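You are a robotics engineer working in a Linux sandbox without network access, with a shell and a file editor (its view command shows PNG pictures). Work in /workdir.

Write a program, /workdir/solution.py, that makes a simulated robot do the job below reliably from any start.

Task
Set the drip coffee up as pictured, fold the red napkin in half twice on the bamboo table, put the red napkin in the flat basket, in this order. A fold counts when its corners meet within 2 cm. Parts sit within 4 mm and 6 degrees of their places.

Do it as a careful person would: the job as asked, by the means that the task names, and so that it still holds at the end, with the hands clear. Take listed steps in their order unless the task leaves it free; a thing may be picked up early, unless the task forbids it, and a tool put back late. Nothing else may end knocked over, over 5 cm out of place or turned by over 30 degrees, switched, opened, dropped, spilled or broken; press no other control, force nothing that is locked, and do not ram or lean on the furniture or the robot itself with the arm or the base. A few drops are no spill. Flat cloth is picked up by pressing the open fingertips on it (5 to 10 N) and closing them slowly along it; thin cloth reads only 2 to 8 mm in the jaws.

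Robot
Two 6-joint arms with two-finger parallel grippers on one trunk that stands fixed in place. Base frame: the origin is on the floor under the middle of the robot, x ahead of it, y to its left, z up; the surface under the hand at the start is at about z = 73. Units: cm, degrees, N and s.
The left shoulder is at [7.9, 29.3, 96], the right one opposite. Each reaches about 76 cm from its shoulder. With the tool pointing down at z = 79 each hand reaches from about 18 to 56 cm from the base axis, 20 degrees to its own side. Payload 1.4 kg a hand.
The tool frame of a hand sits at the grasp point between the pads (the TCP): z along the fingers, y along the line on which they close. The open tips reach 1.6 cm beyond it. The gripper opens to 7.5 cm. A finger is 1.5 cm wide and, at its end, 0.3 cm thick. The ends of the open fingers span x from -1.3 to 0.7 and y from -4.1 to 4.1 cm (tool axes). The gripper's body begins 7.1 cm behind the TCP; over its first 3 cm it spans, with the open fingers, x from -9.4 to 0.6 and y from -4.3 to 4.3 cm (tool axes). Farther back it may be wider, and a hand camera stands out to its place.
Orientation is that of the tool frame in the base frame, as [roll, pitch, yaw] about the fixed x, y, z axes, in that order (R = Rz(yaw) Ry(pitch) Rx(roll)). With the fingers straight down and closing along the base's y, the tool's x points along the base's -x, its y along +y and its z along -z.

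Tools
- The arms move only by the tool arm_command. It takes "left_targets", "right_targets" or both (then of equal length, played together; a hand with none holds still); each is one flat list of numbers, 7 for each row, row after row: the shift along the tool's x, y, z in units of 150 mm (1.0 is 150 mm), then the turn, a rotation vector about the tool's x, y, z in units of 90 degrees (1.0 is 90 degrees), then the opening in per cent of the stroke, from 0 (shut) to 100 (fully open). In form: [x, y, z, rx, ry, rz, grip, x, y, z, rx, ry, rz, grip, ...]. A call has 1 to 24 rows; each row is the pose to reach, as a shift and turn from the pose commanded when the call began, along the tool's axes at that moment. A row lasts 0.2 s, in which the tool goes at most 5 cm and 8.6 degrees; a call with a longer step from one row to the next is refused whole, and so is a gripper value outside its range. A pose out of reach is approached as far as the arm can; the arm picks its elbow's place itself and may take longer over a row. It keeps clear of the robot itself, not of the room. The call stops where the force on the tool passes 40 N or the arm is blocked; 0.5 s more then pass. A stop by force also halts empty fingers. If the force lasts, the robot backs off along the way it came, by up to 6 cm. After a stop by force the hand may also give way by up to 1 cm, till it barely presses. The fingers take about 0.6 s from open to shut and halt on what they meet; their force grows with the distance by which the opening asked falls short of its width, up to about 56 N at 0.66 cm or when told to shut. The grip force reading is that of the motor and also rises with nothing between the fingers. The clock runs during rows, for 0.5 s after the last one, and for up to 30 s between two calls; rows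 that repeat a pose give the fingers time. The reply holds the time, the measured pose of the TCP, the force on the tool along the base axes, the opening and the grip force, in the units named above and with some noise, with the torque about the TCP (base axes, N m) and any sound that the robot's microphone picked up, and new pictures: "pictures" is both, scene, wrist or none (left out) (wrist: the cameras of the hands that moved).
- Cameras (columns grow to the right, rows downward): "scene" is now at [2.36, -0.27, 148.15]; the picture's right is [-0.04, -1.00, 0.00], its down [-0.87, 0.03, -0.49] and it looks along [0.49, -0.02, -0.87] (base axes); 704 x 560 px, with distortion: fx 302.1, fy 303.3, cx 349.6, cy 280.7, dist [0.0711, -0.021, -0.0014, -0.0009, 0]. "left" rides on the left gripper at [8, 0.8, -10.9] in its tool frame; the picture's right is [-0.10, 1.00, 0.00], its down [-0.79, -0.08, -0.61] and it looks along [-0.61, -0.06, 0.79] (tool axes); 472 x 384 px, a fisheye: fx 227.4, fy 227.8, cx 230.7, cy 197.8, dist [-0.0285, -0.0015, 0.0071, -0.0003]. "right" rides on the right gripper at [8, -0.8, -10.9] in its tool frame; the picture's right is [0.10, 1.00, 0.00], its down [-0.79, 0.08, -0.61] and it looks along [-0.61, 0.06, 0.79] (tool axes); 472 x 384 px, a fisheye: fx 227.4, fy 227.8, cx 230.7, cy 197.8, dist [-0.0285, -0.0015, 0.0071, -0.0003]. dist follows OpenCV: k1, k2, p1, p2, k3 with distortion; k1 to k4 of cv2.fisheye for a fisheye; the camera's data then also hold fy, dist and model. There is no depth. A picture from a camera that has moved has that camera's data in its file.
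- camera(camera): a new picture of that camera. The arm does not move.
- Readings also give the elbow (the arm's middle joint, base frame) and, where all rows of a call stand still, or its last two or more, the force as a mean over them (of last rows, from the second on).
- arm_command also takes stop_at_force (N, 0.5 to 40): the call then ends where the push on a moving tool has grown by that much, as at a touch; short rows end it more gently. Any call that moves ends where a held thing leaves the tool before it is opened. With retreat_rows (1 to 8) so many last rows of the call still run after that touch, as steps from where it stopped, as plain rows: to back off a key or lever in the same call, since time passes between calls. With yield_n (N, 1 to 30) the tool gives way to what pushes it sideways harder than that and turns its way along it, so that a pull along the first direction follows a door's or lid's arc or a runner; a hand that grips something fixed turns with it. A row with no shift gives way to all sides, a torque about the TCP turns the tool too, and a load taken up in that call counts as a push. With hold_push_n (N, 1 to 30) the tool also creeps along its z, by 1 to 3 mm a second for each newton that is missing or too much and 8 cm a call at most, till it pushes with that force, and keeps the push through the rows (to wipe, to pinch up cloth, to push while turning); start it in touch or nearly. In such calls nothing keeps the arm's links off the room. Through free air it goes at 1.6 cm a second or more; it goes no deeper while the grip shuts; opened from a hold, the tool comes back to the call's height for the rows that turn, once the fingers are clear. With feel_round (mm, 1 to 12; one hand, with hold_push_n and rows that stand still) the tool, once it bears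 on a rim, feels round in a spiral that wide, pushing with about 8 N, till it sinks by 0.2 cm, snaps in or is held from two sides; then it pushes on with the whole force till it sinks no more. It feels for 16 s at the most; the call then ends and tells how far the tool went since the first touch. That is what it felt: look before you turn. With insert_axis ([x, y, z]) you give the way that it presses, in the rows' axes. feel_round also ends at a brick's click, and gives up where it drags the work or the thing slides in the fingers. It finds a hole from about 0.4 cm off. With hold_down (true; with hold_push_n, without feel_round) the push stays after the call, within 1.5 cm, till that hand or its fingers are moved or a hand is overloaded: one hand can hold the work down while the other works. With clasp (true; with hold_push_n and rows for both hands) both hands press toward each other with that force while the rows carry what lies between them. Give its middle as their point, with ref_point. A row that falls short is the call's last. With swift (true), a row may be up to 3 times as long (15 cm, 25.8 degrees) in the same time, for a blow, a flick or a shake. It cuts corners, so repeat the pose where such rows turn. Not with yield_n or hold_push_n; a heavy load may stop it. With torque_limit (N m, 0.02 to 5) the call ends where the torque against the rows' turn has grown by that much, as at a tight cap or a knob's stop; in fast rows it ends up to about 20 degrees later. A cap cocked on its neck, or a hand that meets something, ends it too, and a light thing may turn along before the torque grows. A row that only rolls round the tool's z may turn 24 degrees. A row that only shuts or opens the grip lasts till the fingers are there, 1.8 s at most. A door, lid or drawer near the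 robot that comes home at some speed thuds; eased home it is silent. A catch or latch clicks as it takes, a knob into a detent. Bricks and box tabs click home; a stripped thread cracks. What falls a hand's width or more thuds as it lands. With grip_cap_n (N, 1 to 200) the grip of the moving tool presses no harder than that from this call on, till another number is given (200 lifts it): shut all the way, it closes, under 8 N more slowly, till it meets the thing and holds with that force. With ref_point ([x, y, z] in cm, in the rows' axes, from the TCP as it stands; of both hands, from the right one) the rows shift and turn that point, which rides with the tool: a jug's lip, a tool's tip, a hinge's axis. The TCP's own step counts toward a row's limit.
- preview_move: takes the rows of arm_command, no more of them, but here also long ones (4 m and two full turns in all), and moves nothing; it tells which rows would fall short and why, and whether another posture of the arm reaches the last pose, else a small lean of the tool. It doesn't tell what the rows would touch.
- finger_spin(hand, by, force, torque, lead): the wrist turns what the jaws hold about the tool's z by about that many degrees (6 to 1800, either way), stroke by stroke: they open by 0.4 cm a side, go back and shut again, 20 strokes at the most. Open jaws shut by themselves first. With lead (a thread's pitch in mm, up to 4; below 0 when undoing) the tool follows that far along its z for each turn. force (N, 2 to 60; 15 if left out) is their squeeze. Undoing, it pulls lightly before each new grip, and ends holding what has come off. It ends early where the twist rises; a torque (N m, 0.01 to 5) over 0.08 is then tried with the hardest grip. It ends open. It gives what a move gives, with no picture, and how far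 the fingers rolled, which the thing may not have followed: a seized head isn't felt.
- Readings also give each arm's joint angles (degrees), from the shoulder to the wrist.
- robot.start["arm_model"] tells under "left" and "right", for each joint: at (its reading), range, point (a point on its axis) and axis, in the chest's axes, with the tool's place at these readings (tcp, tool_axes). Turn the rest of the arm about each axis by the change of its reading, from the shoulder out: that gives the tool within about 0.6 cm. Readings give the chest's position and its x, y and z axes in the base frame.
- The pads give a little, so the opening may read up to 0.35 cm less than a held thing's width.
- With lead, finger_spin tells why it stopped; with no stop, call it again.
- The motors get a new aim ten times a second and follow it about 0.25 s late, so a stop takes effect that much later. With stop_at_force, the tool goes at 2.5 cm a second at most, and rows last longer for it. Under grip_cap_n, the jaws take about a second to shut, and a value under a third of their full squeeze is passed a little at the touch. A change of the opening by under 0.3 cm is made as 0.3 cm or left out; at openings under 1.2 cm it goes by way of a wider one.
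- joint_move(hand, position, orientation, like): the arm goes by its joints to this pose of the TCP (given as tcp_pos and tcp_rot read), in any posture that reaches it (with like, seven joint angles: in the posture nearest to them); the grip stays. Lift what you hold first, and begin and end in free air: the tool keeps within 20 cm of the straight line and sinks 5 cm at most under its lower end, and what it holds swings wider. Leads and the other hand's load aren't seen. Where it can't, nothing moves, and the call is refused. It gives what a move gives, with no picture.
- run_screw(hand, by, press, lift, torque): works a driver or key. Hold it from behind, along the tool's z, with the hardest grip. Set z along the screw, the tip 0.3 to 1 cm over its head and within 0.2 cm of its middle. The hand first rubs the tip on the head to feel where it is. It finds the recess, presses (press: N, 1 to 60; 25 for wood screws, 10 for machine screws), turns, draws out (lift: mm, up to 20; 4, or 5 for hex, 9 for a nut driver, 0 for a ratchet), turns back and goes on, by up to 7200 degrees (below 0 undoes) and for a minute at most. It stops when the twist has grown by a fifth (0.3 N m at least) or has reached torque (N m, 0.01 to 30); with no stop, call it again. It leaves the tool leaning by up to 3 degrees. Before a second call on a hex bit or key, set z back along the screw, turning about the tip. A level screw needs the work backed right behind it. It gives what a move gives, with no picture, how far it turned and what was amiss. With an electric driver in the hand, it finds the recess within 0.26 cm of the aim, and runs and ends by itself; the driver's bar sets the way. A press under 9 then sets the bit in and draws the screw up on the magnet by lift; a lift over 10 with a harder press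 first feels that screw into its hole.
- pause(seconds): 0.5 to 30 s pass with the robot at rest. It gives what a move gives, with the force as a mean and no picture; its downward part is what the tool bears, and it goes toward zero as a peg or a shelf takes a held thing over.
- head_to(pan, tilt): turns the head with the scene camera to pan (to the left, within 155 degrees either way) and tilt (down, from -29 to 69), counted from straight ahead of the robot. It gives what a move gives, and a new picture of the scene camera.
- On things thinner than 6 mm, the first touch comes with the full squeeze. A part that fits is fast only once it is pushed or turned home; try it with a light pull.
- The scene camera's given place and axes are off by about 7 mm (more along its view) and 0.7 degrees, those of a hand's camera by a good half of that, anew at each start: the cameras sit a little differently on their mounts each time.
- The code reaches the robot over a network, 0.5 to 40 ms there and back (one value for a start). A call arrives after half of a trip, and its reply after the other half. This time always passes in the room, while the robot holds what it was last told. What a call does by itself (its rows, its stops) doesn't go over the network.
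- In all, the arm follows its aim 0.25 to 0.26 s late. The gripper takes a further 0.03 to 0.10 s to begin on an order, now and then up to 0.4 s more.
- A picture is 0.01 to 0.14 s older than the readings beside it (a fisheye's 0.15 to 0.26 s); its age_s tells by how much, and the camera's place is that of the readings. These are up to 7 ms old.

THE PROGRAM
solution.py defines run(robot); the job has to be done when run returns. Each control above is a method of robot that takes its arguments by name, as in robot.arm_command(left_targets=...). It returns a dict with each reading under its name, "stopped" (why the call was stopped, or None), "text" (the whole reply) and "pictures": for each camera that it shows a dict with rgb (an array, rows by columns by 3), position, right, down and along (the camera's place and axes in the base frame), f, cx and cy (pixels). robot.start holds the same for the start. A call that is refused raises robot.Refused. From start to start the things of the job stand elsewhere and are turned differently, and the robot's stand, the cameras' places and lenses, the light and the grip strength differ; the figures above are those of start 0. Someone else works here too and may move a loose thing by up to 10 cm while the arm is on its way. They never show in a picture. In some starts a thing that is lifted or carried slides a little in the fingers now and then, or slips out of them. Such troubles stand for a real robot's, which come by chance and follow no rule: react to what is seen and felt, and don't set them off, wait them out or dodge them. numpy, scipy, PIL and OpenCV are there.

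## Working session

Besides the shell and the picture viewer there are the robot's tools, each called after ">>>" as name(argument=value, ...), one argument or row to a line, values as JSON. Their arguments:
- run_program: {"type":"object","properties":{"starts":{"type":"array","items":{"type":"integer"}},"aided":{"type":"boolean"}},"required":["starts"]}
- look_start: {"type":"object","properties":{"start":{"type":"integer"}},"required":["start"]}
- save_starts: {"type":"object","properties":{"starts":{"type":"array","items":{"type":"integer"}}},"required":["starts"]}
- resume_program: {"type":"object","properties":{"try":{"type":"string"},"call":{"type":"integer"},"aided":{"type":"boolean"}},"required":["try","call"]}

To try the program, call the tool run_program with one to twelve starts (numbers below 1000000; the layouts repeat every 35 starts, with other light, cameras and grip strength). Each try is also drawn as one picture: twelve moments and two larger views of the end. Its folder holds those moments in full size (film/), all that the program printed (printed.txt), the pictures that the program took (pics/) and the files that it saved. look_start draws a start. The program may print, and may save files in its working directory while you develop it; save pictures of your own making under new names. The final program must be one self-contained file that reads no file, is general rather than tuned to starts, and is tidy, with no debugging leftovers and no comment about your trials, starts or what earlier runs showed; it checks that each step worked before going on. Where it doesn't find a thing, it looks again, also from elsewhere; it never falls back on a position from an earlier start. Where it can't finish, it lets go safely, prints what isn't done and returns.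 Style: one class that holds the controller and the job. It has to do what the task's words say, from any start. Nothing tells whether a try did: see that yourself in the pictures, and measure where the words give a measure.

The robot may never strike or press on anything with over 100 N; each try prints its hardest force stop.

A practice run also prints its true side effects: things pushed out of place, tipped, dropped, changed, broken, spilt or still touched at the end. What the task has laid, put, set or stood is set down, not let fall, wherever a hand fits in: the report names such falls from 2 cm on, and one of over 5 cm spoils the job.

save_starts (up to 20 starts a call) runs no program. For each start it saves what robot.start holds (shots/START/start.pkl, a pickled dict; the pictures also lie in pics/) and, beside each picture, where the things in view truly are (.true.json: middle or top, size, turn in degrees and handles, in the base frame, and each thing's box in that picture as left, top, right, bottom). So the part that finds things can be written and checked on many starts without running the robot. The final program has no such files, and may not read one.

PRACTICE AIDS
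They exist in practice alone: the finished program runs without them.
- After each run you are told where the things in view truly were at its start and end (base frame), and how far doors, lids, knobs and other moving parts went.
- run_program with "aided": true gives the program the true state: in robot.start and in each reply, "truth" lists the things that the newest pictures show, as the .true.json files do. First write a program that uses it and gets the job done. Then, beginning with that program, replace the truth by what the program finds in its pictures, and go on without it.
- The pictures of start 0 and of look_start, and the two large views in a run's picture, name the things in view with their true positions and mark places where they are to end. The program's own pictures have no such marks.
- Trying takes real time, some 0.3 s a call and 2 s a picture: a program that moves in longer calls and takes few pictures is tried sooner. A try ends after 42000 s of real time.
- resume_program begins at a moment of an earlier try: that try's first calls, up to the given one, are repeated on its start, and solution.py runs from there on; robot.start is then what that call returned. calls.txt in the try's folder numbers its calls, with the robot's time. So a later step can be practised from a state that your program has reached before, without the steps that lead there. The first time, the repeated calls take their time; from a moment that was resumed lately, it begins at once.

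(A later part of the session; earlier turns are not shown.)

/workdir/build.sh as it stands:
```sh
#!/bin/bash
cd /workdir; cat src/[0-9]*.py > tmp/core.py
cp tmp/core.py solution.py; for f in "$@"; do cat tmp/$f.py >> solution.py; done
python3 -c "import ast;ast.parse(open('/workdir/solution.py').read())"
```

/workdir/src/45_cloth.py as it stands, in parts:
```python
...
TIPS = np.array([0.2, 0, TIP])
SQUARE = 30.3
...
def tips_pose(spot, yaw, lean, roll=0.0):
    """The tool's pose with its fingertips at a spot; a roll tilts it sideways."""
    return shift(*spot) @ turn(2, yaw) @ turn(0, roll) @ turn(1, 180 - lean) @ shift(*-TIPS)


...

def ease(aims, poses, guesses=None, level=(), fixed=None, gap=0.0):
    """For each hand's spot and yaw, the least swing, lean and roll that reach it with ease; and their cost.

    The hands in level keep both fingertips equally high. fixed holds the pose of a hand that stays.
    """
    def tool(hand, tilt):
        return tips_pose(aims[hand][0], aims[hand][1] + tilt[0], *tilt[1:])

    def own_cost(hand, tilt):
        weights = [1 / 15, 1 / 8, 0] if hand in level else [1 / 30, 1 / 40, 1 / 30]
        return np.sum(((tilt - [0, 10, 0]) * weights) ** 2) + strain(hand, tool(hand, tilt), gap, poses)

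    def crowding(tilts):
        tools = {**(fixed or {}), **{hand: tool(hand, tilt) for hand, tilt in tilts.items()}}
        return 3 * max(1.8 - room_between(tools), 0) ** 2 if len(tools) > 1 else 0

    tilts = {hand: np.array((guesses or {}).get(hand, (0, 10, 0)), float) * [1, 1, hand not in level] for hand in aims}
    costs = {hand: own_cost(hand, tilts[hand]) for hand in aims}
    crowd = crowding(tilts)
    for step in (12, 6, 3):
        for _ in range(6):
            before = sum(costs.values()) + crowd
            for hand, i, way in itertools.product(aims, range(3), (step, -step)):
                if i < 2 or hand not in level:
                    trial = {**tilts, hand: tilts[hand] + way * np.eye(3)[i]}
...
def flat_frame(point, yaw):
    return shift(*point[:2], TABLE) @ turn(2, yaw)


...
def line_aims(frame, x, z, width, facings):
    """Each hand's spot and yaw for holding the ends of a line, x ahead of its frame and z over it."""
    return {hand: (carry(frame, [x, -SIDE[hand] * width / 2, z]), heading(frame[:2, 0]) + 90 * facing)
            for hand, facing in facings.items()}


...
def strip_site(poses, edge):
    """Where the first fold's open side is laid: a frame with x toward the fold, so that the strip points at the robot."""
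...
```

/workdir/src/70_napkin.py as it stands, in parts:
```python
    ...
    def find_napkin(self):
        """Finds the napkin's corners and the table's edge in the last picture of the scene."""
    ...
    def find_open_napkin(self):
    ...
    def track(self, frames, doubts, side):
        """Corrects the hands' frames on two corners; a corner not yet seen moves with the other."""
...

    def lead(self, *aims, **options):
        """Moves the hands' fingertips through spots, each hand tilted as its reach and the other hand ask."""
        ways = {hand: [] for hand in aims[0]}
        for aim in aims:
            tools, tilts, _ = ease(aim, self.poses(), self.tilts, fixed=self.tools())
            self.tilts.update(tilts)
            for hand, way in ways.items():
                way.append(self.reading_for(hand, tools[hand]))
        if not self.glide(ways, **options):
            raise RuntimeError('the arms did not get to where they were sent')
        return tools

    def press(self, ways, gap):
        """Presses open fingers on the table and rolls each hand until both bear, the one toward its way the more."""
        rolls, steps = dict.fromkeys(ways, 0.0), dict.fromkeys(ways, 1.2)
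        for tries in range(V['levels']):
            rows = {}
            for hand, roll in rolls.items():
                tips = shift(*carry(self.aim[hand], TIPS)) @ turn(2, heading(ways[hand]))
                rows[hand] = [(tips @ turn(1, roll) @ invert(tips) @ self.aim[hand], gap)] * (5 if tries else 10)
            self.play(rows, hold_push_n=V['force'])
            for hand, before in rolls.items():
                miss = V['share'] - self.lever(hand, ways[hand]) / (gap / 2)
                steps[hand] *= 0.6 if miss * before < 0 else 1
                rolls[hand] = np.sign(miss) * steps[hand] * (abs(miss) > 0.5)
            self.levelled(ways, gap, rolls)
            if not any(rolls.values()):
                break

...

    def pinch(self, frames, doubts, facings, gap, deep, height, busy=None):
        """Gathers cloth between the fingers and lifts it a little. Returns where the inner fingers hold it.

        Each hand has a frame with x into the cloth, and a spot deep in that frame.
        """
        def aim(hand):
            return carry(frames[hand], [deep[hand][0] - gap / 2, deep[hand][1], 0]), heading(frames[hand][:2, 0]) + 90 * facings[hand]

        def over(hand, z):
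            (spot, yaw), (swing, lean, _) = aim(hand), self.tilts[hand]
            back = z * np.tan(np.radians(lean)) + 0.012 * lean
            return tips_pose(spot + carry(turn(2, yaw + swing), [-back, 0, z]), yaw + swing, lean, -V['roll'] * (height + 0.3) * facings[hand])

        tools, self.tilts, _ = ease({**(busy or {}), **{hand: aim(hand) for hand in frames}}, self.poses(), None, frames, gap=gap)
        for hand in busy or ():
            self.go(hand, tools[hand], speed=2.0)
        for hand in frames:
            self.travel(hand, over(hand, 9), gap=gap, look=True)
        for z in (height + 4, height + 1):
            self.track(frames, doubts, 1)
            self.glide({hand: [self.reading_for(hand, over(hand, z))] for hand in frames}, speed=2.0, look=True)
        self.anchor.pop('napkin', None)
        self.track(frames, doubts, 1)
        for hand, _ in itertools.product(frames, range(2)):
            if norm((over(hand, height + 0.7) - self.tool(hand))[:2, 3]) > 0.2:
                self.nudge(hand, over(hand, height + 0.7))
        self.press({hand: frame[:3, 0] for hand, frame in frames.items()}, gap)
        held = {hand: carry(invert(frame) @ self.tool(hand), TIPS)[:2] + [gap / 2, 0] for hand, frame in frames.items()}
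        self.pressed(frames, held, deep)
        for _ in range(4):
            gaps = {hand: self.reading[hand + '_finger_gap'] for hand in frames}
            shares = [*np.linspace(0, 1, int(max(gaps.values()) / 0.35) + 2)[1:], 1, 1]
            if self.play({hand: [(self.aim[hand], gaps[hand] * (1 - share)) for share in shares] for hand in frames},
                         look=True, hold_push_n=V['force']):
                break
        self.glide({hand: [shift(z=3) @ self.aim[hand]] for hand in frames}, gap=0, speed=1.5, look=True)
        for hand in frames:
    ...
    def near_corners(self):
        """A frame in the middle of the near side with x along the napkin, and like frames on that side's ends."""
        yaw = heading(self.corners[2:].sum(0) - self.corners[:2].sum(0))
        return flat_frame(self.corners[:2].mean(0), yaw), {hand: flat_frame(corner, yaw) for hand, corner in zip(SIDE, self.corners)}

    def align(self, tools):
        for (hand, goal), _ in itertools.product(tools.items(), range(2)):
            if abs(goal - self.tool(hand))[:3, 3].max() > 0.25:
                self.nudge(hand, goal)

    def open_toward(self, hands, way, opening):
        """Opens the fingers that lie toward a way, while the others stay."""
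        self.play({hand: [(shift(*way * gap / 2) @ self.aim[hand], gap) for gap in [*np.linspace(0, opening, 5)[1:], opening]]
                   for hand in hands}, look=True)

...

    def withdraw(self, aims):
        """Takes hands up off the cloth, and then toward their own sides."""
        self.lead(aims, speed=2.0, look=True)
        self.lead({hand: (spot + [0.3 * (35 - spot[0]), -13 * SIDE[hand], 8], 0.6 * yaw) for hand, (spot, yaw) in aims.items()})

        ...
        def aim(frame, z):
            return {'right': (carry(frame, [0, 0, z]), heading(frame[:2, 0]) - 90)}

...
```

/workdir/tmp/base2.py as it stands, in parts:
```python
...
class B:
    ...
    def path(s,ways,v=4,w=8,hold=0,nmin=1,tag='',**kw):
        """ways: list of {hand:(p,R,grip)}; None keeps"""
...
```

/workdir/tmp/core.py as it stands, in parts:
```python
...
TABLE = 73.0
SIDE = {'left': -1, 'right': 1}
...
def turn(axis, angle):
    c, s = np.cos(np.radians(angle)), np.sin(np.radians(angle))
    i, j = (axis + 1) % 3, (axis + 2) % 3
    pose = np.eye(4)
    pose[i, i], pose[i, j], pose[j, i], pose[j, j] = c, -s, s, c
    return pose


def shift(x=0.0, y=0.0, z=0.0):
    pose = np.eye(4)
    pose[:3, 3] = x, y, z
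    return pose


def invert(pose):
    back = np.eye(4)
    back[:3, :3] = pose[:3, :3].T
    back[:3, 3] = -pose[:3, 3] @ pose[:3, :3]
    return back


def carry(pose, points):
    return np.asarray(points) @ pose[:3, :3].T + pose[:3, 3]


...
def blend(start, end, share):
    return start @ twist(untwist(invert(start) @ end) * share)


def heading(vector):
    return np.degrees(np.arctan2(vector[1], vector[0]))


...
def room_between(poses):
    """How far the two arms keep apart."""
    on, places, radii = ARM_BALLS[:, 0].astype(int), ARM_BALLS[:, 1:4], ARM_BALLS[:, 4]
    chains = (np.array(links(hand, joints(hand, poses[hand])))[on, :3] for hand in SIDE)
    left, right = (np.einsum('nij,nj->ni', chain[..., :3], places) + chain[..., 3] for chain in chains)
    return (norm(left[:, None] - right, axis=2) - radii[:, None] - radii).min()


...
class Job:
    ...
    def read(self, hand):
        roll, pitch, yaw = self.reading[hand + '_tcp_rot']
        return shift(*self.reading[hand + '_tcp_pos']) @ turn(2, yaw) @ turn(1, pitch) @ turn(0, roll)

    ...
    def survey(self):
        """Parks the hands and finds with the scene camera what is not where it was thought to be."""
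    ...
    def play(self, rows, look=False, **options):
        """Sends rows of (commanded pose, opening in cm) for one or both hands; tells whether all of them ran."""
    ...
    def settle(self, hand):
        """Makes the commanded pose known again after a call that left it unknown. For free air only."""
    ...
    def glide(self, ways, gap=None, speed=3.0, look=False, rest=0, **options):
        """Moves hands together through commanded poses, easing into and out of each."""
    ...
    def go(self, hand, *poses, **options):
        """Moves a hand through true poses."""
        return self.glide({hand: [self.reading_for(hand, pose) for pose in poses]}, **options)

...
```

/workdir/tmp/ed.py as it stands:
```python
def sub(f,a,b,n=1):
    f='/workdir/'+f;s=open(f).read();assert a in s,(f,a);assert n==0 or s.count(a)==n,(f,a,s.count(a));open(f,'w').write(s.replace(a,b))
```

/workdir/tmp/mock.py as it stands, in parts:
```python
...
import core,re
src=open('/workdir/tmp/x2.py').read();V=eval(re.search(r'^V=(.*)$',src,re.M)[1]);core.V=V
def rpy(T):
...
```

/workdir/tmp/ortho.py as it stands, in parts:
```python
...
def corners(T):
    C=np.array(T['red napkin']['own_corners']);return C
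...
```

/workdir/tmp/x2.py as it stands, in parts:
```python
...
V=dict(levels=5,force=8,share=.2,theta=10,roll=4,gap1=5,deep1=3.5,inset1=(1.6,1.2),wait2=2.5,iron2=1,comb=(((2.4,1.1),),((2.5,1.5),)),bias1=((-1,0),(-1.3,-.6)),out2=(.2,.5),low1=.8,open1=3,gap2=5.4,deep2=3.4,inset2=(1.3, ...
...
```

View /workdir/tmp/a.png

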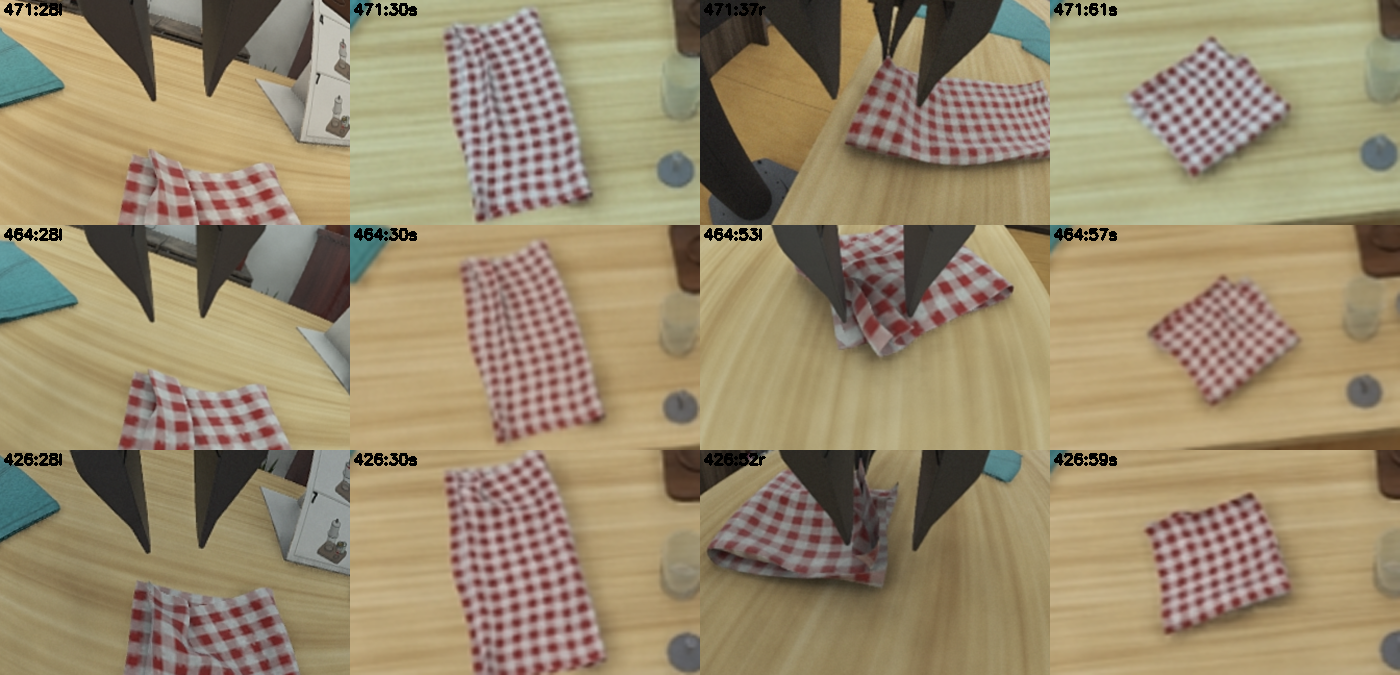

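```bash
cd /workdir/tmp && cat pm.py; python pm.py 028 029 030 | cut -c1-140
```

```text
# pm.py RUN.. : each pinch: conditions and where the corners sit in the jaws after the lift (tool frame: along fingers above tip, across)
from rp import *
import re
for pre in sys.argv[1:]:
  for d in sorted(glob.glob('/workdir/runs/'+pre+'*')):
    L=load(d.split('/')[-1]);o=open(d+'/out.txt').read().split('\n');V0=eval(o[0]) or {};lev={}
    for l in o:
        if l.startswith('@ level'):
            for h,a,F in re.findall(r'([lr]) (-?[\d.]+) F(\d+)',l): lev[h]=a
        m=re.match(r'@ pressed (\w) obs (\d+) miss \[(.*?)\] z (\S+) roll (\S+) \[(.*)\]',l)
        if not m: continue
        hand={'l':'left','r':'right'}[m[1]];e0=L[int(m[2])];fold=e0['where'].split('>')[0][:3]
        if fold=='sto' or fold=='sec' and hand=='right': continue
        es=[e for e in L[int(m[2])+1:int(m[2])+6] if e['where'].endswith('pinch') and e['state']['reading'][hand+'_finger_gap']<.6]
        if not es: continue
        idx=[1,2] if fold=='sec' else [0 if hand=='left' else 1]
        def loc(e): return carry(invert(job(e).tool(hand)),np.array(e['state']['truth']['red napkin']['own_corners'])[idx])-TIPS
        a,b=loc(e0),loc(es[-1]);g=e0['state']['reading'][hand+'_finger_gap'];sg=1 if fold=='fir' else -1
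        print(d[-3:],fold,m[1],'gap %.1f'%g,'deep',*('%.1f'%(g/2+sg*v[1]*-1) for v in a),'lev',lev[m[1]],'roll',m[5],'| up',*('%.1f'%-v[2] for v in b),'moved',*('%.1f'%(sg*v) for v in (b-a)[:,1]),'g %.2f'%es[-1]['state']['reading'][hand+'_finger_gap'])
327 fol l gap 5.0 deep 4.5 lev 0.93 roll 0.7 | up -0.1 moved 1.2 g 0.22
327 fol r gap 5.0 deep 4.0 lev 0.65 roll 1.3 | up 0.2 moved 1.2 g 0.16
327 fol l gap 5.4 deep 30.2 lev 0.39 roll 4.5 | up -0.7 moved 1.4 g 0.14
327 fol r gap 5.4 deep 2.0 lev -0.27 roll 1.6 | up -2.1 moved -3.6 g 0.25
338 fol l gap 5.0 deep 4.0 lev -0.46 roll 2.2 | up -0.6 moved 1.5 g 0.22
338 fol r gap 5.0 deep 3.6 lev 0.73 roll 0.8 | up 0.1 moved 1.1 g 0.22
338 fol l gap 5.4 deep 32.3 lev 0.37 roll 4.3 | up -2.0 moved 2.0 g 0.30
338 fol r gap 5.4 deep 1.7 lev 0.13 roll 0.6 | up -2.9 moved -1.2 g 0.30
348 fol l gap 5.0 deep 2.6 lev -0.02 roll 1.4 | up -0.1 moved 1.1 g 0.17
348 fol r gap 5.0 deep 3.2 lev 0.94 roll 1.3 | up 0.1 moved 1.2 g 0.17
348 fol l gap 5.4 deep 32.1 lev -0.13 roll 1.2 | up -3.3 moved 2.2 g 0.22
348 fol r gap 5.4 deep 2.2 lev 0.27 roll 1.6 | up -2.4 moved 0.3 g 0.25
356 fol l gap 4.6 deep 1.9 lev 0.81 roll 7.4 | up -3.1 moved -4.6 g 0.00
356 fol r gap 4.6 deep 5.1 lev 0.57 roll 1.2 | up 0.3 moved 1.3 g 0.22
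362 fol l gap 5.0 deep 4.4 lev 0.24 roll 0.8 | up -0.2 moved 1.4 g 0.23
362 fol r gap 5.0 deep 4.0 lev 0.06 roll 1.5 | up 0.1 moved 1.0 g 0.22
362 fol l gap 5.3 deep 30.4 lev -0.05 roll 3.6 | up -1.9 moved 2.1 g 0.26
362 fol r gap 5.3 deep 1.7 lev 1.22 roll 1.2 | up -0.5 moved -1.2 g 0.41
373 fol l gap 5.0 deep 3.7 lev -0.85 roll 2.2 | up -0.6 moved 1.1 g 0.20
373 fol r gap 5.0 deep 3.9 lev 0.47 roll 1.4 | up 0.3 moved 0.9 g 0.18
373 fol l gap 6.0 deep 31.3 lev 0.27 roll 1.2 | up -2.7 moved 2.2 g 0.20
373 fol r gap 6.0 deep 2.5 lev 0.35 roll 1.3 | up -2.8 moved 0.2 g 0.30
383 fol l gap 5.0 deep 4.7 lev 0.28 roll 3.3 | up -0.6 moved 1.5 g 0.23
383 fol r gap 5.0 deep 4.2 lev 0.15 roll 1.9 | up 0.2 moved 1.2 g 0.20
391 fol l gap 5.0 deep 3.3 lev -0.82 roll -2.5 | up 0.4 moved 1.2 g 0.19
391 fol r gap 5.0 deep 4.6 lev 0.83 roll 1.2 | up 0.2 moved 1.3 g 0.19
391 fol l gap 5.4 deep 31.2 lev 0.46 roll 0.8 | up -1.6 moved 3.0 g 0.19
391 fol r gap 5.4 deep 4.9 lev 0.16 roll 1.5 | up -3.7 moved -0.6 g 0.23
397 fol l gap 5.0 deep 4.6 lev 0.31 roll 1.0 | up -0.1 moved 1.3 g 0.18
397 fol r gap 5.0 deep 4.4 lev -0.75 roll 1.4 | up 0.5 moved 1.0 g 0.17
397 fol l gap 5.4 deep 29.8 lev 0.50 roll 5.5 | up -1.1 moved 2.6 g 0.20
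397 fol r gap 5.4 deep 2.5 lev 0.29 roll 1.6 | up -2.6 moved -0.1 g 0.35
408 fol l gap 5.0 deep 4.6 lev -0.57 roll 5.4 | up -0.9 moved 1.2 g 0.20
408 fol r gap 5.0 deep 4.8 lev 0.53 roll 1.4 | up 0.2 moved 1.1 g 0.16
418 fol l gap 5.0 deep 3.3 lev 0.05 roll 1.9 | up 0.1 moved 1.2 g 0.19
418 fol r gap 5.0 deep 3.8 lev 0.49 roll 1.9 | up 0.3 moved 1.1 g 0.19
418 fol l gap 5.4 deep 31.4 lev 0.72 roll 1.0 | up -1.0 moved 1.7 g 0.19
418 fol r gap 5.4 deep 2.0 lev 0.40 roll 1.6 | up -1.0 moved 0.3 g 0.24
432 fol l gap 5.2 deep 4.1 lev 1.17 roll 0.6 | up -0.3 moved 1.0 g 0.17
432 fol r gap 5.2 deep 3.5 lev -0.14 roll 1.0 | up 0.1 moved 0.7 g 0.17
432 fol l gap 5.4 deep 29.3 lev 0.61 roll 8.1 | up 0.1 moved 1.3 g 0.17
432 fol r gap 5.4 deep 2.1 lev -0.13 roll 1.5 | up -0.2 moved -3.5 g 0.32
443 fol l gap 5.0 deep 3.6 lev 0.03 roll 2.5 | up -0.4 moved 1.3 g 0.19
443 fol r gap 5.0 deep 3.1 lev -1.07 roll 0.6 | up 1.0 moved 0.6 g 0.05
426 fir l gap 5.0 deep 2.1 lev -0.71 roll -3.0 | up 1.8 moved -0.9 g 0.19
426 fir r gap 5.0 deep 0.7 lev -0.63 roll 1.5 | up 0.3 moved -1.2 g 0.19
426 sec l gap 5.4 deep 1.6 0.7 lev 0.23 roll 0.2 | up 2.4 0.3 moved 0.3 -0.7 g 0.22
453 fir l gap 5.0 deep 2.0 lev -1.46 roll 1.9 | up -0.3 moved -1.3 g 0.17
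453 fir r gap 5.0 deep 2.0 lev 0.12 roll 1.5 | up 0.1 moved -0.9 g 0.17
461 fir l gap 5.0 deep 1.6 lev -0.73 roll -2.4 | up 1.8 moved -1.3 g 0.18
461 fir r gap 5.0 deep 0.9 lev 0.35 roll 1.1 | up 0.3 moved -1.1 g 0.16
461 sec l gap 5.4 deep 2.8 0.7 lev 0.69 roll -0.1 | up 1.6 1.1 moved 1.4 -0.6 g 0.16
464 fir l gap 5.0 deep 0.6 lev 0.23 roll 1.1 | up -0.3 moved -1.7 g 0.17
464 fir r gap 5.0 deep 0.9 lev 0.34 roll 2.5 | up 0.2 moved -1.1 g 0.17
464 sec l gap 5.4 deep 2.5 2.1 lev 0.21 roll 1.1 | up 0.3 -0.3 moved -0.3 -0.8 g 0.32
467 fir l gap 5.0 deep 0.8 lev -0.14 roll 0.8 | up -0.4 moved -1.4 g 0.18
467 fir r gap 5.0 deep 1.0 lev 0.95 roll 1.1 | up 0.4 moved -1.2 g 0.17
467 sec l gap 5.4 deep 1.7 1.6 lev 1.03 roll 9.9 | up 2.4 1.4 moved -0.7 -0.9 g 0.20
471 fir l gap 5.0 deep 1.3 lev -0.27 roll 1.3 | up -0.0 moved -1.2 g 0.19
471 fir r gap 5.0 deep 0.6 lev 0.69 roll 0.0 | up 0.3 moved -1.2 g 0.19
471 sec l gap 5.0 deep 2.7 1.6 lev 0.10 roll 1.8 | up 1.3 0.9 moved 0.5 -0.5 g 0.23
478 fir l gap 5.0 deep 1.5 lev 0.47 roll 2.3 | up -0.7 moved -1.2 g 0.18
478 fir r gap 5.0 deep 1.6 lev 0.97 roll 1.2 | up 0.3 moved -1.2 g 0.17
478 sec l gap 5.4 deep 3.5 3.0 lev -0.27 roll 3.4 | up 1.4 0.6 moved -0.3 -0.7 g 0.22
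```

```bash
cd /workdir && cp src/70_napkin.py tmp/70_v6.py
python - <<'E'
import sys;sys.path.insert(0,'tmp')
from ed import sub
f='src/70_napkin.py'
sub(f,'''    def lead(self, *aims, **options):''','''    def lead(self, *aims, level=(), **options):''')
sub(f,'''ease(aim, self.poses(), self.tilts, fixed=self.tools())''','''ease(aim, self.poses(), self.tilts, level, self.tools())''')
sub(f,"def press(self, ways, gap):","def press(self, ways, gap, share):")
sub(f,"miss = V['share'] - self.lever","miss = share - self.lever")
sub(f,"gap, deep, height, busy=None):","gap, deep, height):")
sub(f,'''        tools, self.tilts, _ = ease({**(busy or {}), **{hand: aim(hand) for hand in frames}}, self.poses(), None, frames, gap=gap)
        for hand in busy or ():
            self.go(hand, tools[hand], speed=2.0)
''','''        self.tilts.update(ease({hand: aim(hand) for hand in frames}, self.poses(), None, frames, self.tools(), gap)[1])
''')
sub(f,'''        self.press({hand: frame[:3, 0] for hand, frame in frames.items()}, gap)
        held = {hand: carry(invert(frame) @ self.tool(hand), TIPS)[:2] + [gap / 2, 0] for hand, frame in frames.items()}
''','''        held = {hand: deep[hand] + (carry(self.tool(hand), TIPS) - carry(over(hand, height + 0.7), TIPS)) @ frame[:3, :2]
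                for hand, frame in frames.items()}
        self.press({hand: frame[:3, 0] for hand, frame in frames.items()}, gap, V['share'] * (min(deep.values())[0] < gap))
''')
s=open(f).read()
a=s.index("    def open_toward(");b=s.index("    def withdraw(")
s=s[:a]+'''    def spread(self, hands, way, opening):
        """Presses shut fingers on the cloth and opens them: one stays, and the other strokes along way."""
        self.play({hand: [(self.aim[hand], 0)] * 10 for hand in hands}, look=True, hold_push_n=V['force2'])
        gaps = [*np.arange(0.4, opening, 0.4), opening, opening]
        self.play({hand: [(shift(*way * gap / 2) @ self.aim[hand], gap) for gap in gaps] for hand in hands},
                  look=True, hold_push_n=V['force2'])
        self.rise(hands)

    def rise(self, hands):
        self.glide({hand: [shift(z=4) @ self.aim[hand]] for hand in hands}, speed=1.5, look=True)
        for hand in hands:
            self.settle(hand)

    def smooth(self, hand, corner, facing):
        """Strokes a curled hem flat toward a corner, a frame with x into the cloth."""
        spot, yaw = carry(corner, [V['behind'], SIDE[hand] * -V['inset4'], 0]), heading(corner[:2, 0]) - 90 * facing
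        swing, lean, _ = ease({hand: (spot, yaw)}, self.poses(), None, [hand], self.tools(), upright=V['lean4'])[1][hand]
        poses = [tips_pose(spot + carry(turn(2, yaw + swing), [-z * np.tan(np.radians(lean)), 0, z]), yaw + swing, lean, V['roll4'] * facing)
                 for z in (6, 2.2)]
        self.go(hand, poses[0], gap=0, speed=2.0)
        self.go(hand, poses[1], speed=1.5, look=True)
        self.align({hand: poses[1]})
        self.spread([hand], -corner[:3, 0], V['behind'] + V['past'])

    def first_fold(self):
        """Lifts the napkin by its near corners, lays its lower half down and the upper half back on it."""
        def aims(frame, x, z):
            return line_aims(frame, x, z, width, facings)

        def over(x, z):
            return {hand: (carry(frame, [V['hold1'] + x, held[hand][1] + V['bias1'][hand == 'right'], z]), heading(site[:2, 0]) + 90) for hand, frame in ends.items()}

        self.survey()
        self.find_open_napkin()
        self.tilts = {}
        facings, site = {'left': 1, 'right': 1}, strip_site(self.poses(), self.edge)
        start, frames = self.near_corners()
        held = self.pinch(frames, dict.fromkeys(SIDE, 4), facings, V['gap1'],
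                          {hand: (V['deep1'], SIDE[hand] * inset) for hand, inset in zip(SIDE, V['inset1'])}, 0.2)
        width, hang = norm(self.corners[0] - self.corners[1]) + held['left'][1] - held['right'][1], SQUARE - V['hold1']
        self.lead(aims(start, 4, 6), aims(start, 7, 17), aims(start, 9, hang + 2), speed=2.0, look=True)
        self.lead(*(aims(blend(start @ shift(9), site @ shift(-2), share), 0, hang + 2) for share in (0.25, 0.5, 0.75, 1)), speed=2.0, look=True)
        self.lead(aims(site, 3.5, hang - 3), aims(site, 10, hang - 10), aims(site, 17, hang - 17), speed=1.5, look=True)
        ends = {hand: site @ shift(y=-SIDE[hand] * SQUARE / 2) for hand in SIDE}
        doubts = dict.fromkeys(SIDE, 6)
        for x, z in ((6, 7.5), (1, 4.5), (0, V['low1'])):
            self.track(ends, doubts, 1)
            tools = self.lead(over(x, z), level=SIDE if z < 5 else (), speed=1.5, look=True)
        self.align(tools)
        self.spread(SIDE, -site[:3, 0], V['open1'])
        self.withdraw(over(-1.5, 8))

    def second_fold(self):
        """Lifts the strip's near end over to its far end, and smooths the pinched hem down."""
        def over(x, z, hands=SIDE):
            return {hand: (carry(ends[hand], [held[hand][0] - x, -held[hand][1] + SIDE[hand] * V['out2'][hand == 'right'], z]),
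                           heading(start[:2, 0]) + 90 * facings[hand]) for hand in hands}

        self.survey()
        self.find_napkin()
        facings, held = {'left': -1, 'right': 1}, {}
        start, frames = self.near_corners()
        for hand, inset in zip(SIDE, V['inset2']):
            held |= self.pinch({hand: frames[hand]}, {hand: 5}, facings, V['gap2'], {hand: (V['deep2'], SIDE[hand] * inset)}, 0.5)
            if hand == 'left':
                spot = np.append(carry(self.tool(hand), TIPS)[:2], TABLE + V['wait2'])
                self.go(hand, tips_pose(spot, heading(start[:2, 0]) - 90, V['lean2']), speed=2.0)
        back = max(self.corners[2:, 0].mean() - max(V['far'], self.edge + 18), 0)
        ends = {hand: flat_frame(corner - back * start[:3, 0], heading(start[:2, 0]) + 180) for hand, corner in zip(SIDE, self.corners[:1:-1])}
        self.lead(over(-20.5, 6), over(-17.5, 10), over(-11, 11), speed=1.5, look=True)
        doubts = dict.fromkeys(SIDE, 7)
        for x, z in ((-6, 8), (-2.5, 4.5), (V['over2'], V['low2'] + 1)):
            self.track(ends, doubts, -1)
            self.lead(over(x, z), speed=1.5, look=True)
        for hand in ('right', 'left'):
            self.track(ends, {hand: doubts[hand]}, -1)
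            self.align(self.lead(over(V['over2'], V['low2'], [hand]), speed=1.5, look=True))
            way = start[:3, 0] * V['fore2']
            self.play({hand: [(shift(*way * gap / 2) @ self.aim[hand], gap) for gap in [*np.linspace(0, V['open2'], 5)[1:], V['open2']]]}, look=True)
            if hand == 'right':
                self.withdraw(over(0, 7, [hand]))
        self.lead(over(0, 6, ['left']), speed=2.0, look=True)
        for hand in V['smooth']:
            if hand == 'right':
                self.lead(over(-2, 8, [hand]))
            self.smooth(hand, ends[hand], facings[hand])
            self.withdraw(over(0, 7, [hand]))

'''+s[b:]
open(f,'w').write(s)
f='src/45_cloth.py'
sub(f,"fixed=None, gap=0.0):","fixed=None, gap=0.0, upright=10):")
sub(f,"(tilt - [0, 10, 0])","(tilt - [0, upright, 0])")
sub(f,"get(hand, (0, 10, 0))","get(hand, (0, upright, 0))")
sub(f,"3 * max(1.8 - room_between(tools), 0) ** 2","3 * max(margin - room_between(tools), 0) ** 2")
sub(f,"    tilts = {hand: np.array(","    margin = 1.8 + 0.2 * max(np.ptp([spot for spot, _ in aims.values()], axis=0).max() - 14, 0)\n    tilts = {hand: np.array(")
f='tmp/x2.py'
s=open(f).read();a=s.index('V=dict');b=s.index('\n',a)
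s=s[:a]+"V=dict(levels=5,force=8,force2=6,share=.2,theta=10,roll=4,gap1=4.8,deep1=5.4,hold1=4.55,inset1=(1.2,1.2),bias1=(0,0),low1=1.0,open1=4,wait2=2.5,lean2=42,out2=(.2,.5),gap2=5.2,deep2=3.3,inset2=(1.2,1.0),far=50,over2=0,low2=1.4,open2=3,fore2=.3,smooth=('left','right'),behind=5.8,past=.6,inset4=.3,lean4=4,roll4=2.5,carry='side',off3=0,endx=-5,z3=6,deep3=4.2,gap3=5.6,coffee=0,stop=2)"+s[b:]
open(f,'w').write(s)
E
cat tmp/mock.py; cat tmp/lay.py | head -20
```

```text
# kinematic dry run of the napkin steps on layouts: worst joint leeway, hand-hand room, clearance
import sys,traceback
from plan2 import *
import core,re
src=open('/workdir/tmp/x2.py').read();V=eval(re.search(r'^V=(.*)$',src,re.M)[1]);core.V=V
def rpy(T):
    R=T[:3,:3];return [np.degrees(np.arctan2(R[2,1],R[2,2])),np.degrees(-np.arcsin(R[2,0])),np.degrees(np.arctan2(R[1,0],R[0,0]))]
class Fake:
    Refused=KeyError
    def __init__(s,P):
        s.P=P;s.T={h:tool_pose([22,-41*SIDE[h],100],-20*SIDE[h]) for h in SIDE};s.g={h:7.5 for h in SIDE};s.t=0;s.w={};s.start=s.rep();s.n=0
    def rep(s):
        r={'stopped':None,'text':'','clock':s.t,'pictures':{h:dict(position=[0,0,0],right=[1,0,0],down=[0,1,0],along=[0,0,1]) for h in (*SIDE,'scene')}}
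        for h in SIDE: r.update({h+'_tcp_pos':s.T[h][:3,3],h+'_tcp_rot':rpy(s.T[h]),h+'_finger_gap':max(s.g[h],.2),h+'_joint angles':[0]*7,h+'_force':[0,0,0],h+'_moment':[0,0,0]})
        return r
    def arm_command(s,left_targets=None,right_targets=None,**o):
        R={h:np.reshape(t,(-1,7)) for h,t in (('left',left_targets),('right',right_targets)) if t};T0=dict(s.T);s.n+=1
        w='>'.join(f.name for f in traceback.extract_stack() if f.name in Job.__dict__ and f.name not in('play','glide','go'))
        for i in range(len(next(iter(R.values())))):
            s.t+=.2
            for h,r in R.items():
                T=T0[h]@twist(r[i,:6]*np.repeat([15,90],3));d=untwist(invert(s.T[h])@T)
                if 'hold_push_n' not in o: assert norm(d[:3])<5 and norm(d[3:])<8.6,(w,d)
                if 'hold_push_n' in o: T=T@shift(z=max(carry(T,TIPS)[2]-73.1,0)/-T[2,2])
                s.T[h]=T;s.g[h]=r[i,6]*.075
                m=s.w.setdefault(w.split('>')[0],{})
                for k,v in ((h[0]+'lee',leeway(h,T)),(h[0]+'clr',clearance([T],s.g[h],s.P,('table','basket'))),('room',room_between(s.T))):
                    if v<m.get(k,(99,))[0]: m[k]=(v,w.split('>',1)[-1])
        return s.rep()
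    def joint_move(s,**k): return s.rep()
    def head_to(s,**k): return s.rep()
class M(Job):
    def observe(s,*a): return set(FOUND)
    def spot_corner(s,h,f,*a): return np.zeros(3)
    def lever(s,*a): return 0
    def find_napkin(s):
        F=strip_site(s.poses(),s.edge);s.last=F,0;s.k=getattr(s,'k',0)+1;B=carry(F,[7,15,0])[0]-max(V['far'],s.edge+18)
        C=carry(F,[[0,15,0],[0,-15,0],[15,-15,0],[15,15,0]] if s.k==1 else [[0,15-B,0],[0,-B,0],[15,-B,0],[15,15-B,0]])
        s.corners=cloth_corners(C)[0]
    def find_open_napkin(s): s.put('napkin',flat_frame(s.corners.mean(0),0),[0]*6);s.last=strip_site(s.poses(),s.edge),0
    def pressed(s,f,*a): s.note_=getattr(s,'note_','')+' '+str([s.tilts[h] for h in f])
def dry(k,steps=('first_fold','second_fold','stow')[:V['stop']],v=False):
    P,C,edge=world(k);f=Fake(P);j=M(f);j.x[:]=0;j.corners=C;j.edge=edge
    for n in FOUND: j.put(n,P[n],[0]*6)
    j.fixtures['card']=P['card'];out=''
    for st in steps:
        try: getattr(j,st)()
        except Exception: traceback.print_exc();break
        out+=' | '+st[:3]+' '+' '.join('%s %.1f %s'%(k,*x) for k,x in f.w[st].items() if x[0]<(2 if 'lee' in k else .3))
        if v: out+=' at %s'%j.last[0][:2,3]
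    print(k,'t%.0f n%d'%(f.t,f.n),out,j.note_.replace('array',''),flush=True)
if __name__=='__main__':
    for a in sys.argv[1:]:
        if '=' in a: exec('V[%r]=%s'%tuple(a.split('=',1)))
        else: dry(int(a),v=True)
import json,glob,numpy as np
def T(s):
    d={}
    for f in glob.glob('/workdir/shots/%d/pics/*scene.true.json'%s):
        j=json.load(open(f));j=j if isinstance(j,list) else j['things']
        for t in j: d[t['name']]=t
    return d
if __name__=='__main__':
  for s in range(35):
    d=T(s);C=np.array(d['red napkin']['own_corners']);sv=d.get('coffee server');b=d.get('flat basket');t=d.get('bamboo table',{'top':[36.5]})
    P=[d[n]['centre'] for n in ('small tumbler','phin cup','milk pot','small tea cup','phin lid','phin press') if n in d]
    print(s,'edge %.0f'%(t['top'][0]-36.5),'nap %.0f,%.0f y%.0f'%(*C.mean(0)[:2],np.degrees(np.arctan2(*(C[3]+C[2]-C[0]-C[1])[1::-1]))),'srv',sv and '%.0f,%.0f y%.0f'%(*sv['centre'][:2],sv['yaw']),'bsk',b and '%.0f,%.0f y%.0f'%(*b['centre'][:2],b['yaw']),'part ymax %.0f'%max(p[1] for p in P))
```

```bash
cd /workdir && python - <<'E'
import sys;sys.path.insert(0,'tmp')
from ed import sub
f='src/70_napkin.py'
sub(f,"V['roll4'] * facing)","-V['roll4'] * facing)")
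sub(f,"            self.track(ends, {hand: doubts[hand]}, -1)\n","")
E
cat > tmp/vars.py <<'E'
VARS={496:dict(),502:dict(deep2=3.0,gap2=5),513:dict(gap1=5.2,deep1=5.8),523:dict(roll4=1),499:dict(),506:dict(theta=25),531:dict(deep1=5.1,gap1=4.4,fore2=0),537:dict(force2=4,roll4=4)}
E
./build.sh dbg vars x2; cd tmp; time python mock.py 6 12 23 33 9 16 theta=25 16; python lay.py | awk '{print $1,$3,$5,$6,$8,$11,$12,$15}' | paste - - | column -t
```

```text
6 t40 n18   [([0., 7., 0.]), ([0., 7., 0.])]
12 t39 n18   [([0., 7., 0.]), ([0., 7., 0.])]
23 t40 n18   [([0., 7., 0.]), ([0., 7., 0.])]
33 t42 n18   [([0., 7., 0.]), ([0., 7., 0.])]
9 t41 n18   [([0., 7., 0.]), ([0., 7., 0.])]
16 t41 n18   [([0., 7., 0.]), ([0., 7., 0.])]
16 t40 n17   [([0., 7., 0.]), ([0., 7., 0.])]Traceback (most recent call last):
  File "/workdir/tmp/mock.py", line 47, in dry
    try: getattr(j,st)()
         ~~~~~~~~~~~~~^^
  File "/workdir/tmp/core.py", line 1437, in first_fold
    self.spread(SIDE, -site[:3, 0], V['open1'])
    ~~~~~~~~~~~^^^^^^^^^^^^^^^^^^^^^^^^^^^^^^^^
TypeError: 'numpy.ndarray' object is not callable
Traceback (most recent call last):
  File "/workdir/tmp/mock.py", line 47, in dry
    try: getattr(j,st)()
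         ~~~~~~~~~~~~~^^
  File "/workdir/tmp/core.py", line 1437, in first_fold
    self.spread(SIDE, -site[:3, 0], V['open1'])
    ~~~~~~~~~~~^^^^^^^^^^^^^^^^^^^^^^^^^^^^^^^^
TypeError: 'numpy.ndarray' object is not callable
Traceback (most recent call last):
  File "/workdir/tmp/mock.py", line 47, in dry
    try: getattr(j,st)()
         ~~~~~~~~~~~~~^^
  File "/workdir/tmp/core.py", line 1437, in first_fold
    self.spread(SIDE, -site[:3, 0], V['open1'])
    ~~~~~~~~~~~^^^^^^^^^^^^^^^^^^^^^^^^^^^^^^^^
TypeError: 'numpy.ndarray' object is not callable
Traceback (most recent call last):
  File "/workdir/tmp/mock.py", line 47, in dry
    try: getattr(j,st)()
         ~~~~~~~~~~~~~^^
  File "/workdir/tmp/core.py", line 1437, in first_fold
    self.spread(SIDE, -site[:3, 0], V['open1'])
    ~~~~~~~~~~~^^^^^^^^^^^^^^^^^^^^^^^^^^^^^^^^
TypeError: 'numpy.ndarray' object is not callable
Traceback (most recent call last):
  File "/workdir/tmp/mock.py", line 47, in dry
    try: getattr(j,st)()
         ~~~~~~~~~~~~~^^
  File "/workdir/tmp/core.py", line 1437, in first_fold
    self.spread(SIDE, -site[:3, 0], V['open1'])
    ~~~~~~~~~~~^^^^^^^^^^^^^^^^^^^^^^^^^^^^^^^^
TypeError: 'numpy.ndarray' object is not callable
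Traceback (most recent call last):
  File "/workdir/tmp/mock.py", line 47, in dry
    try: getattr(j,st)()
         ~~~~~~~~~~~~~^^
  File "/workdir/tmp/core.py", line 1437, in first_fold
    self.spread(SIDE, -site[:3, 0], V['open1'])
    ~~~~~~~~~~~^^^^^^^^^^^^^^^^^^^^^^^^^^^^^^^^
TypeError: 'numpy.ndarray' object is not callable
Traceback (most recent call last):
  File "/workdir/tmp/mock.py", line 47, in dry
    try: getattr(j,st)()
         ~~~~~~~~~~~~~^^
  File "/workdir/tmp/core.py", line 1437, in first_fold
    self.spread(SIDE, -site[:3, 0], V['open1'])
    ~~~~~~~~~~~^^^^^^^^^^^^^^^^^^^^^^^^^^^^^^^^
TypeError: 'numpy.ndarray' object is not callable

real	0m8.996s
user	0m8.952s
sys	0m0.052s
bash: column: command not found
```

```bash
cd /workdir && sed -i 's/def spread(/def stroke(/; s/self\.spread(/self.stroke(/; s/withdraw(/retire(/' src/70_napkin.py && ./build.sh dbg vars x2; cd tmp; time python mock.py 6 12 23 33 9 16 theta=25 16 2>&1 | tail -12 | cut -c1-260; python lay.py | awk '{print $1,$3,$5,$6,$8,$11,$12,$15}' | paste - - - 
```

```text
6 t129 n66  | fir rlee 1.7 stroke at [41.  6.] | sec  at [41.  6.]  [([0., 7., 0.]), ([0., 7., 0.])] [([ 0., 10.,  0.])] [([ 0., 10.,  0.])]
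12 t129 n66  | fir  at [46. 11.] | sec  at [46. 11.]  [([0., 7., 0.]), ([0., 7., 0.])] [([ 0., 10.,  0.])] [([ 0., 10.,  0.])]
23 t130 n66  | fir  at [46.  3.] | sec  at [46.  3.]  [([0., 7., 0.]), ([0., 7., 0.])] [([ 0., 10.,  0.])] [([ 0., 10.,  0.])]
33 t132 n66  | fir llee -6.1 lead rlee 1.2 lead at [41.  6.] | sec  at [41.  6.]  [([0., 7., 0.]), ([0., 7., 0.])] [([ 0., 10.,  0.])] [([ 0., 10.,  0.])]
9 t131 n66  | fir  at [51.  5.] | sec  at [51.  5.]  [([0., 7., 0.]), ([0., 7., 0.])] [([ 0., 10.,  0.])] [([ 0., 10.,  0.])]
16 t131 n66  | fir llee 0.1 lead at [51.  4.] | sec  at [51.  4.]  [([0., 7., 0.]), ([0., 7., 0.])] [([ 0., 10.,  0.])] [([ 0., 10.,  0.])]
16 t130 n65  | fir llee 1.1 stroke at [50.  3.] | sec llee -2.0 smooth>stroke>rise at [50.  3.]  [([0., 7., 0.]), ([0., 7., 0.])] [([ 0., 10.,  0.])] [([ 0., 10.,  0.])]
0 24 46,20 y2 55,-6 44,-31 y-91 3	1 28 52,12 y5 62,-20 48,-43 y-91 -7	2 28 46,22 y-4 61,-5 45,-33 y-99 2
3 28 50,18 y1 62,-14 54,-38 y-92 -3	4 28 51,22 y-3 67,-5 46,-33 y-85 2	5 34 58,13 y-3 70,-15 54,-43 y-90 -9
6 24 45,8 y-0 56,-23 43,-47 y-85 -13	7 18 37,7 y-4 52,-24 36,-48 y-91 -12	8 18 42,16 y3 51,-16 38,-38 y-93 -4
9 34 53,7 y-6 64,-24 54,-48 y-94 -13	10 28 48,23 y-2 66,-6 46,-33 y-92 2	11 24 42,23 y-3 56,-7 42,-33 y-88 2
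12 28 48,12 y-2 61,-18 46,-42 y-90 -10	13 28 50,26 y-2 58,-5 50,-29 y-90 7	14 28 51,18 y-3 60,-14 51,-38 y-93 -4
15 28 48,21 y-0 60,-4 55,-33 y-88 2	16 34 55,8 y-5 66,-25 54,-48 y-83 -13	17 34 55,11 y-2 66,-22 51,-43 y-86 -10
18 34 58,22 y2 67,-10 52,-33 y-88 1	19 24 46,17 y4 62,-14 41,-37 y-90 -2	20 24 42,21 y-7 54,-9 38,-33 y-91 0
21 28 47,12 y1 60,-15 48,-42 y-85 -9	22 0 58,22 y-7 65,-8 54,-33 y-92 -0	23 28 48,7 y0 64,-24 51,-47 y-87 -14
24 34 56,11 y-9 67,-19 58,-43 y-87 -7	25 34 57,18 y-2 65,-11 52,-38 y-83 -4	26 24 41,12 y-2 55,-18 44,-43 y-88 -8
27 34 55,11 y-2 66,-21 55,-42 y-88 -7	28 28 53,28 y-2 62,-2 60,-28 y-82 7	29 18 37,13 y-0 50,-18 39,-43 y-89 -7
30 34 55,17 y-2 66,-15 53,-37 y-92 -1	31 34 56,12 y-7 68,-16 52,-42 y-92 -9	32 28 47,18 y0 63,-13 46,-37 y-90 -2
33 24 48,12 y-3 61,-22 41,-43 y-85 -9	34 28 50,16 y-2 60,-13 46,-38 y-94 -4	
real	0m19.041s
user	0m18.913s
sys	0m0.068s
```

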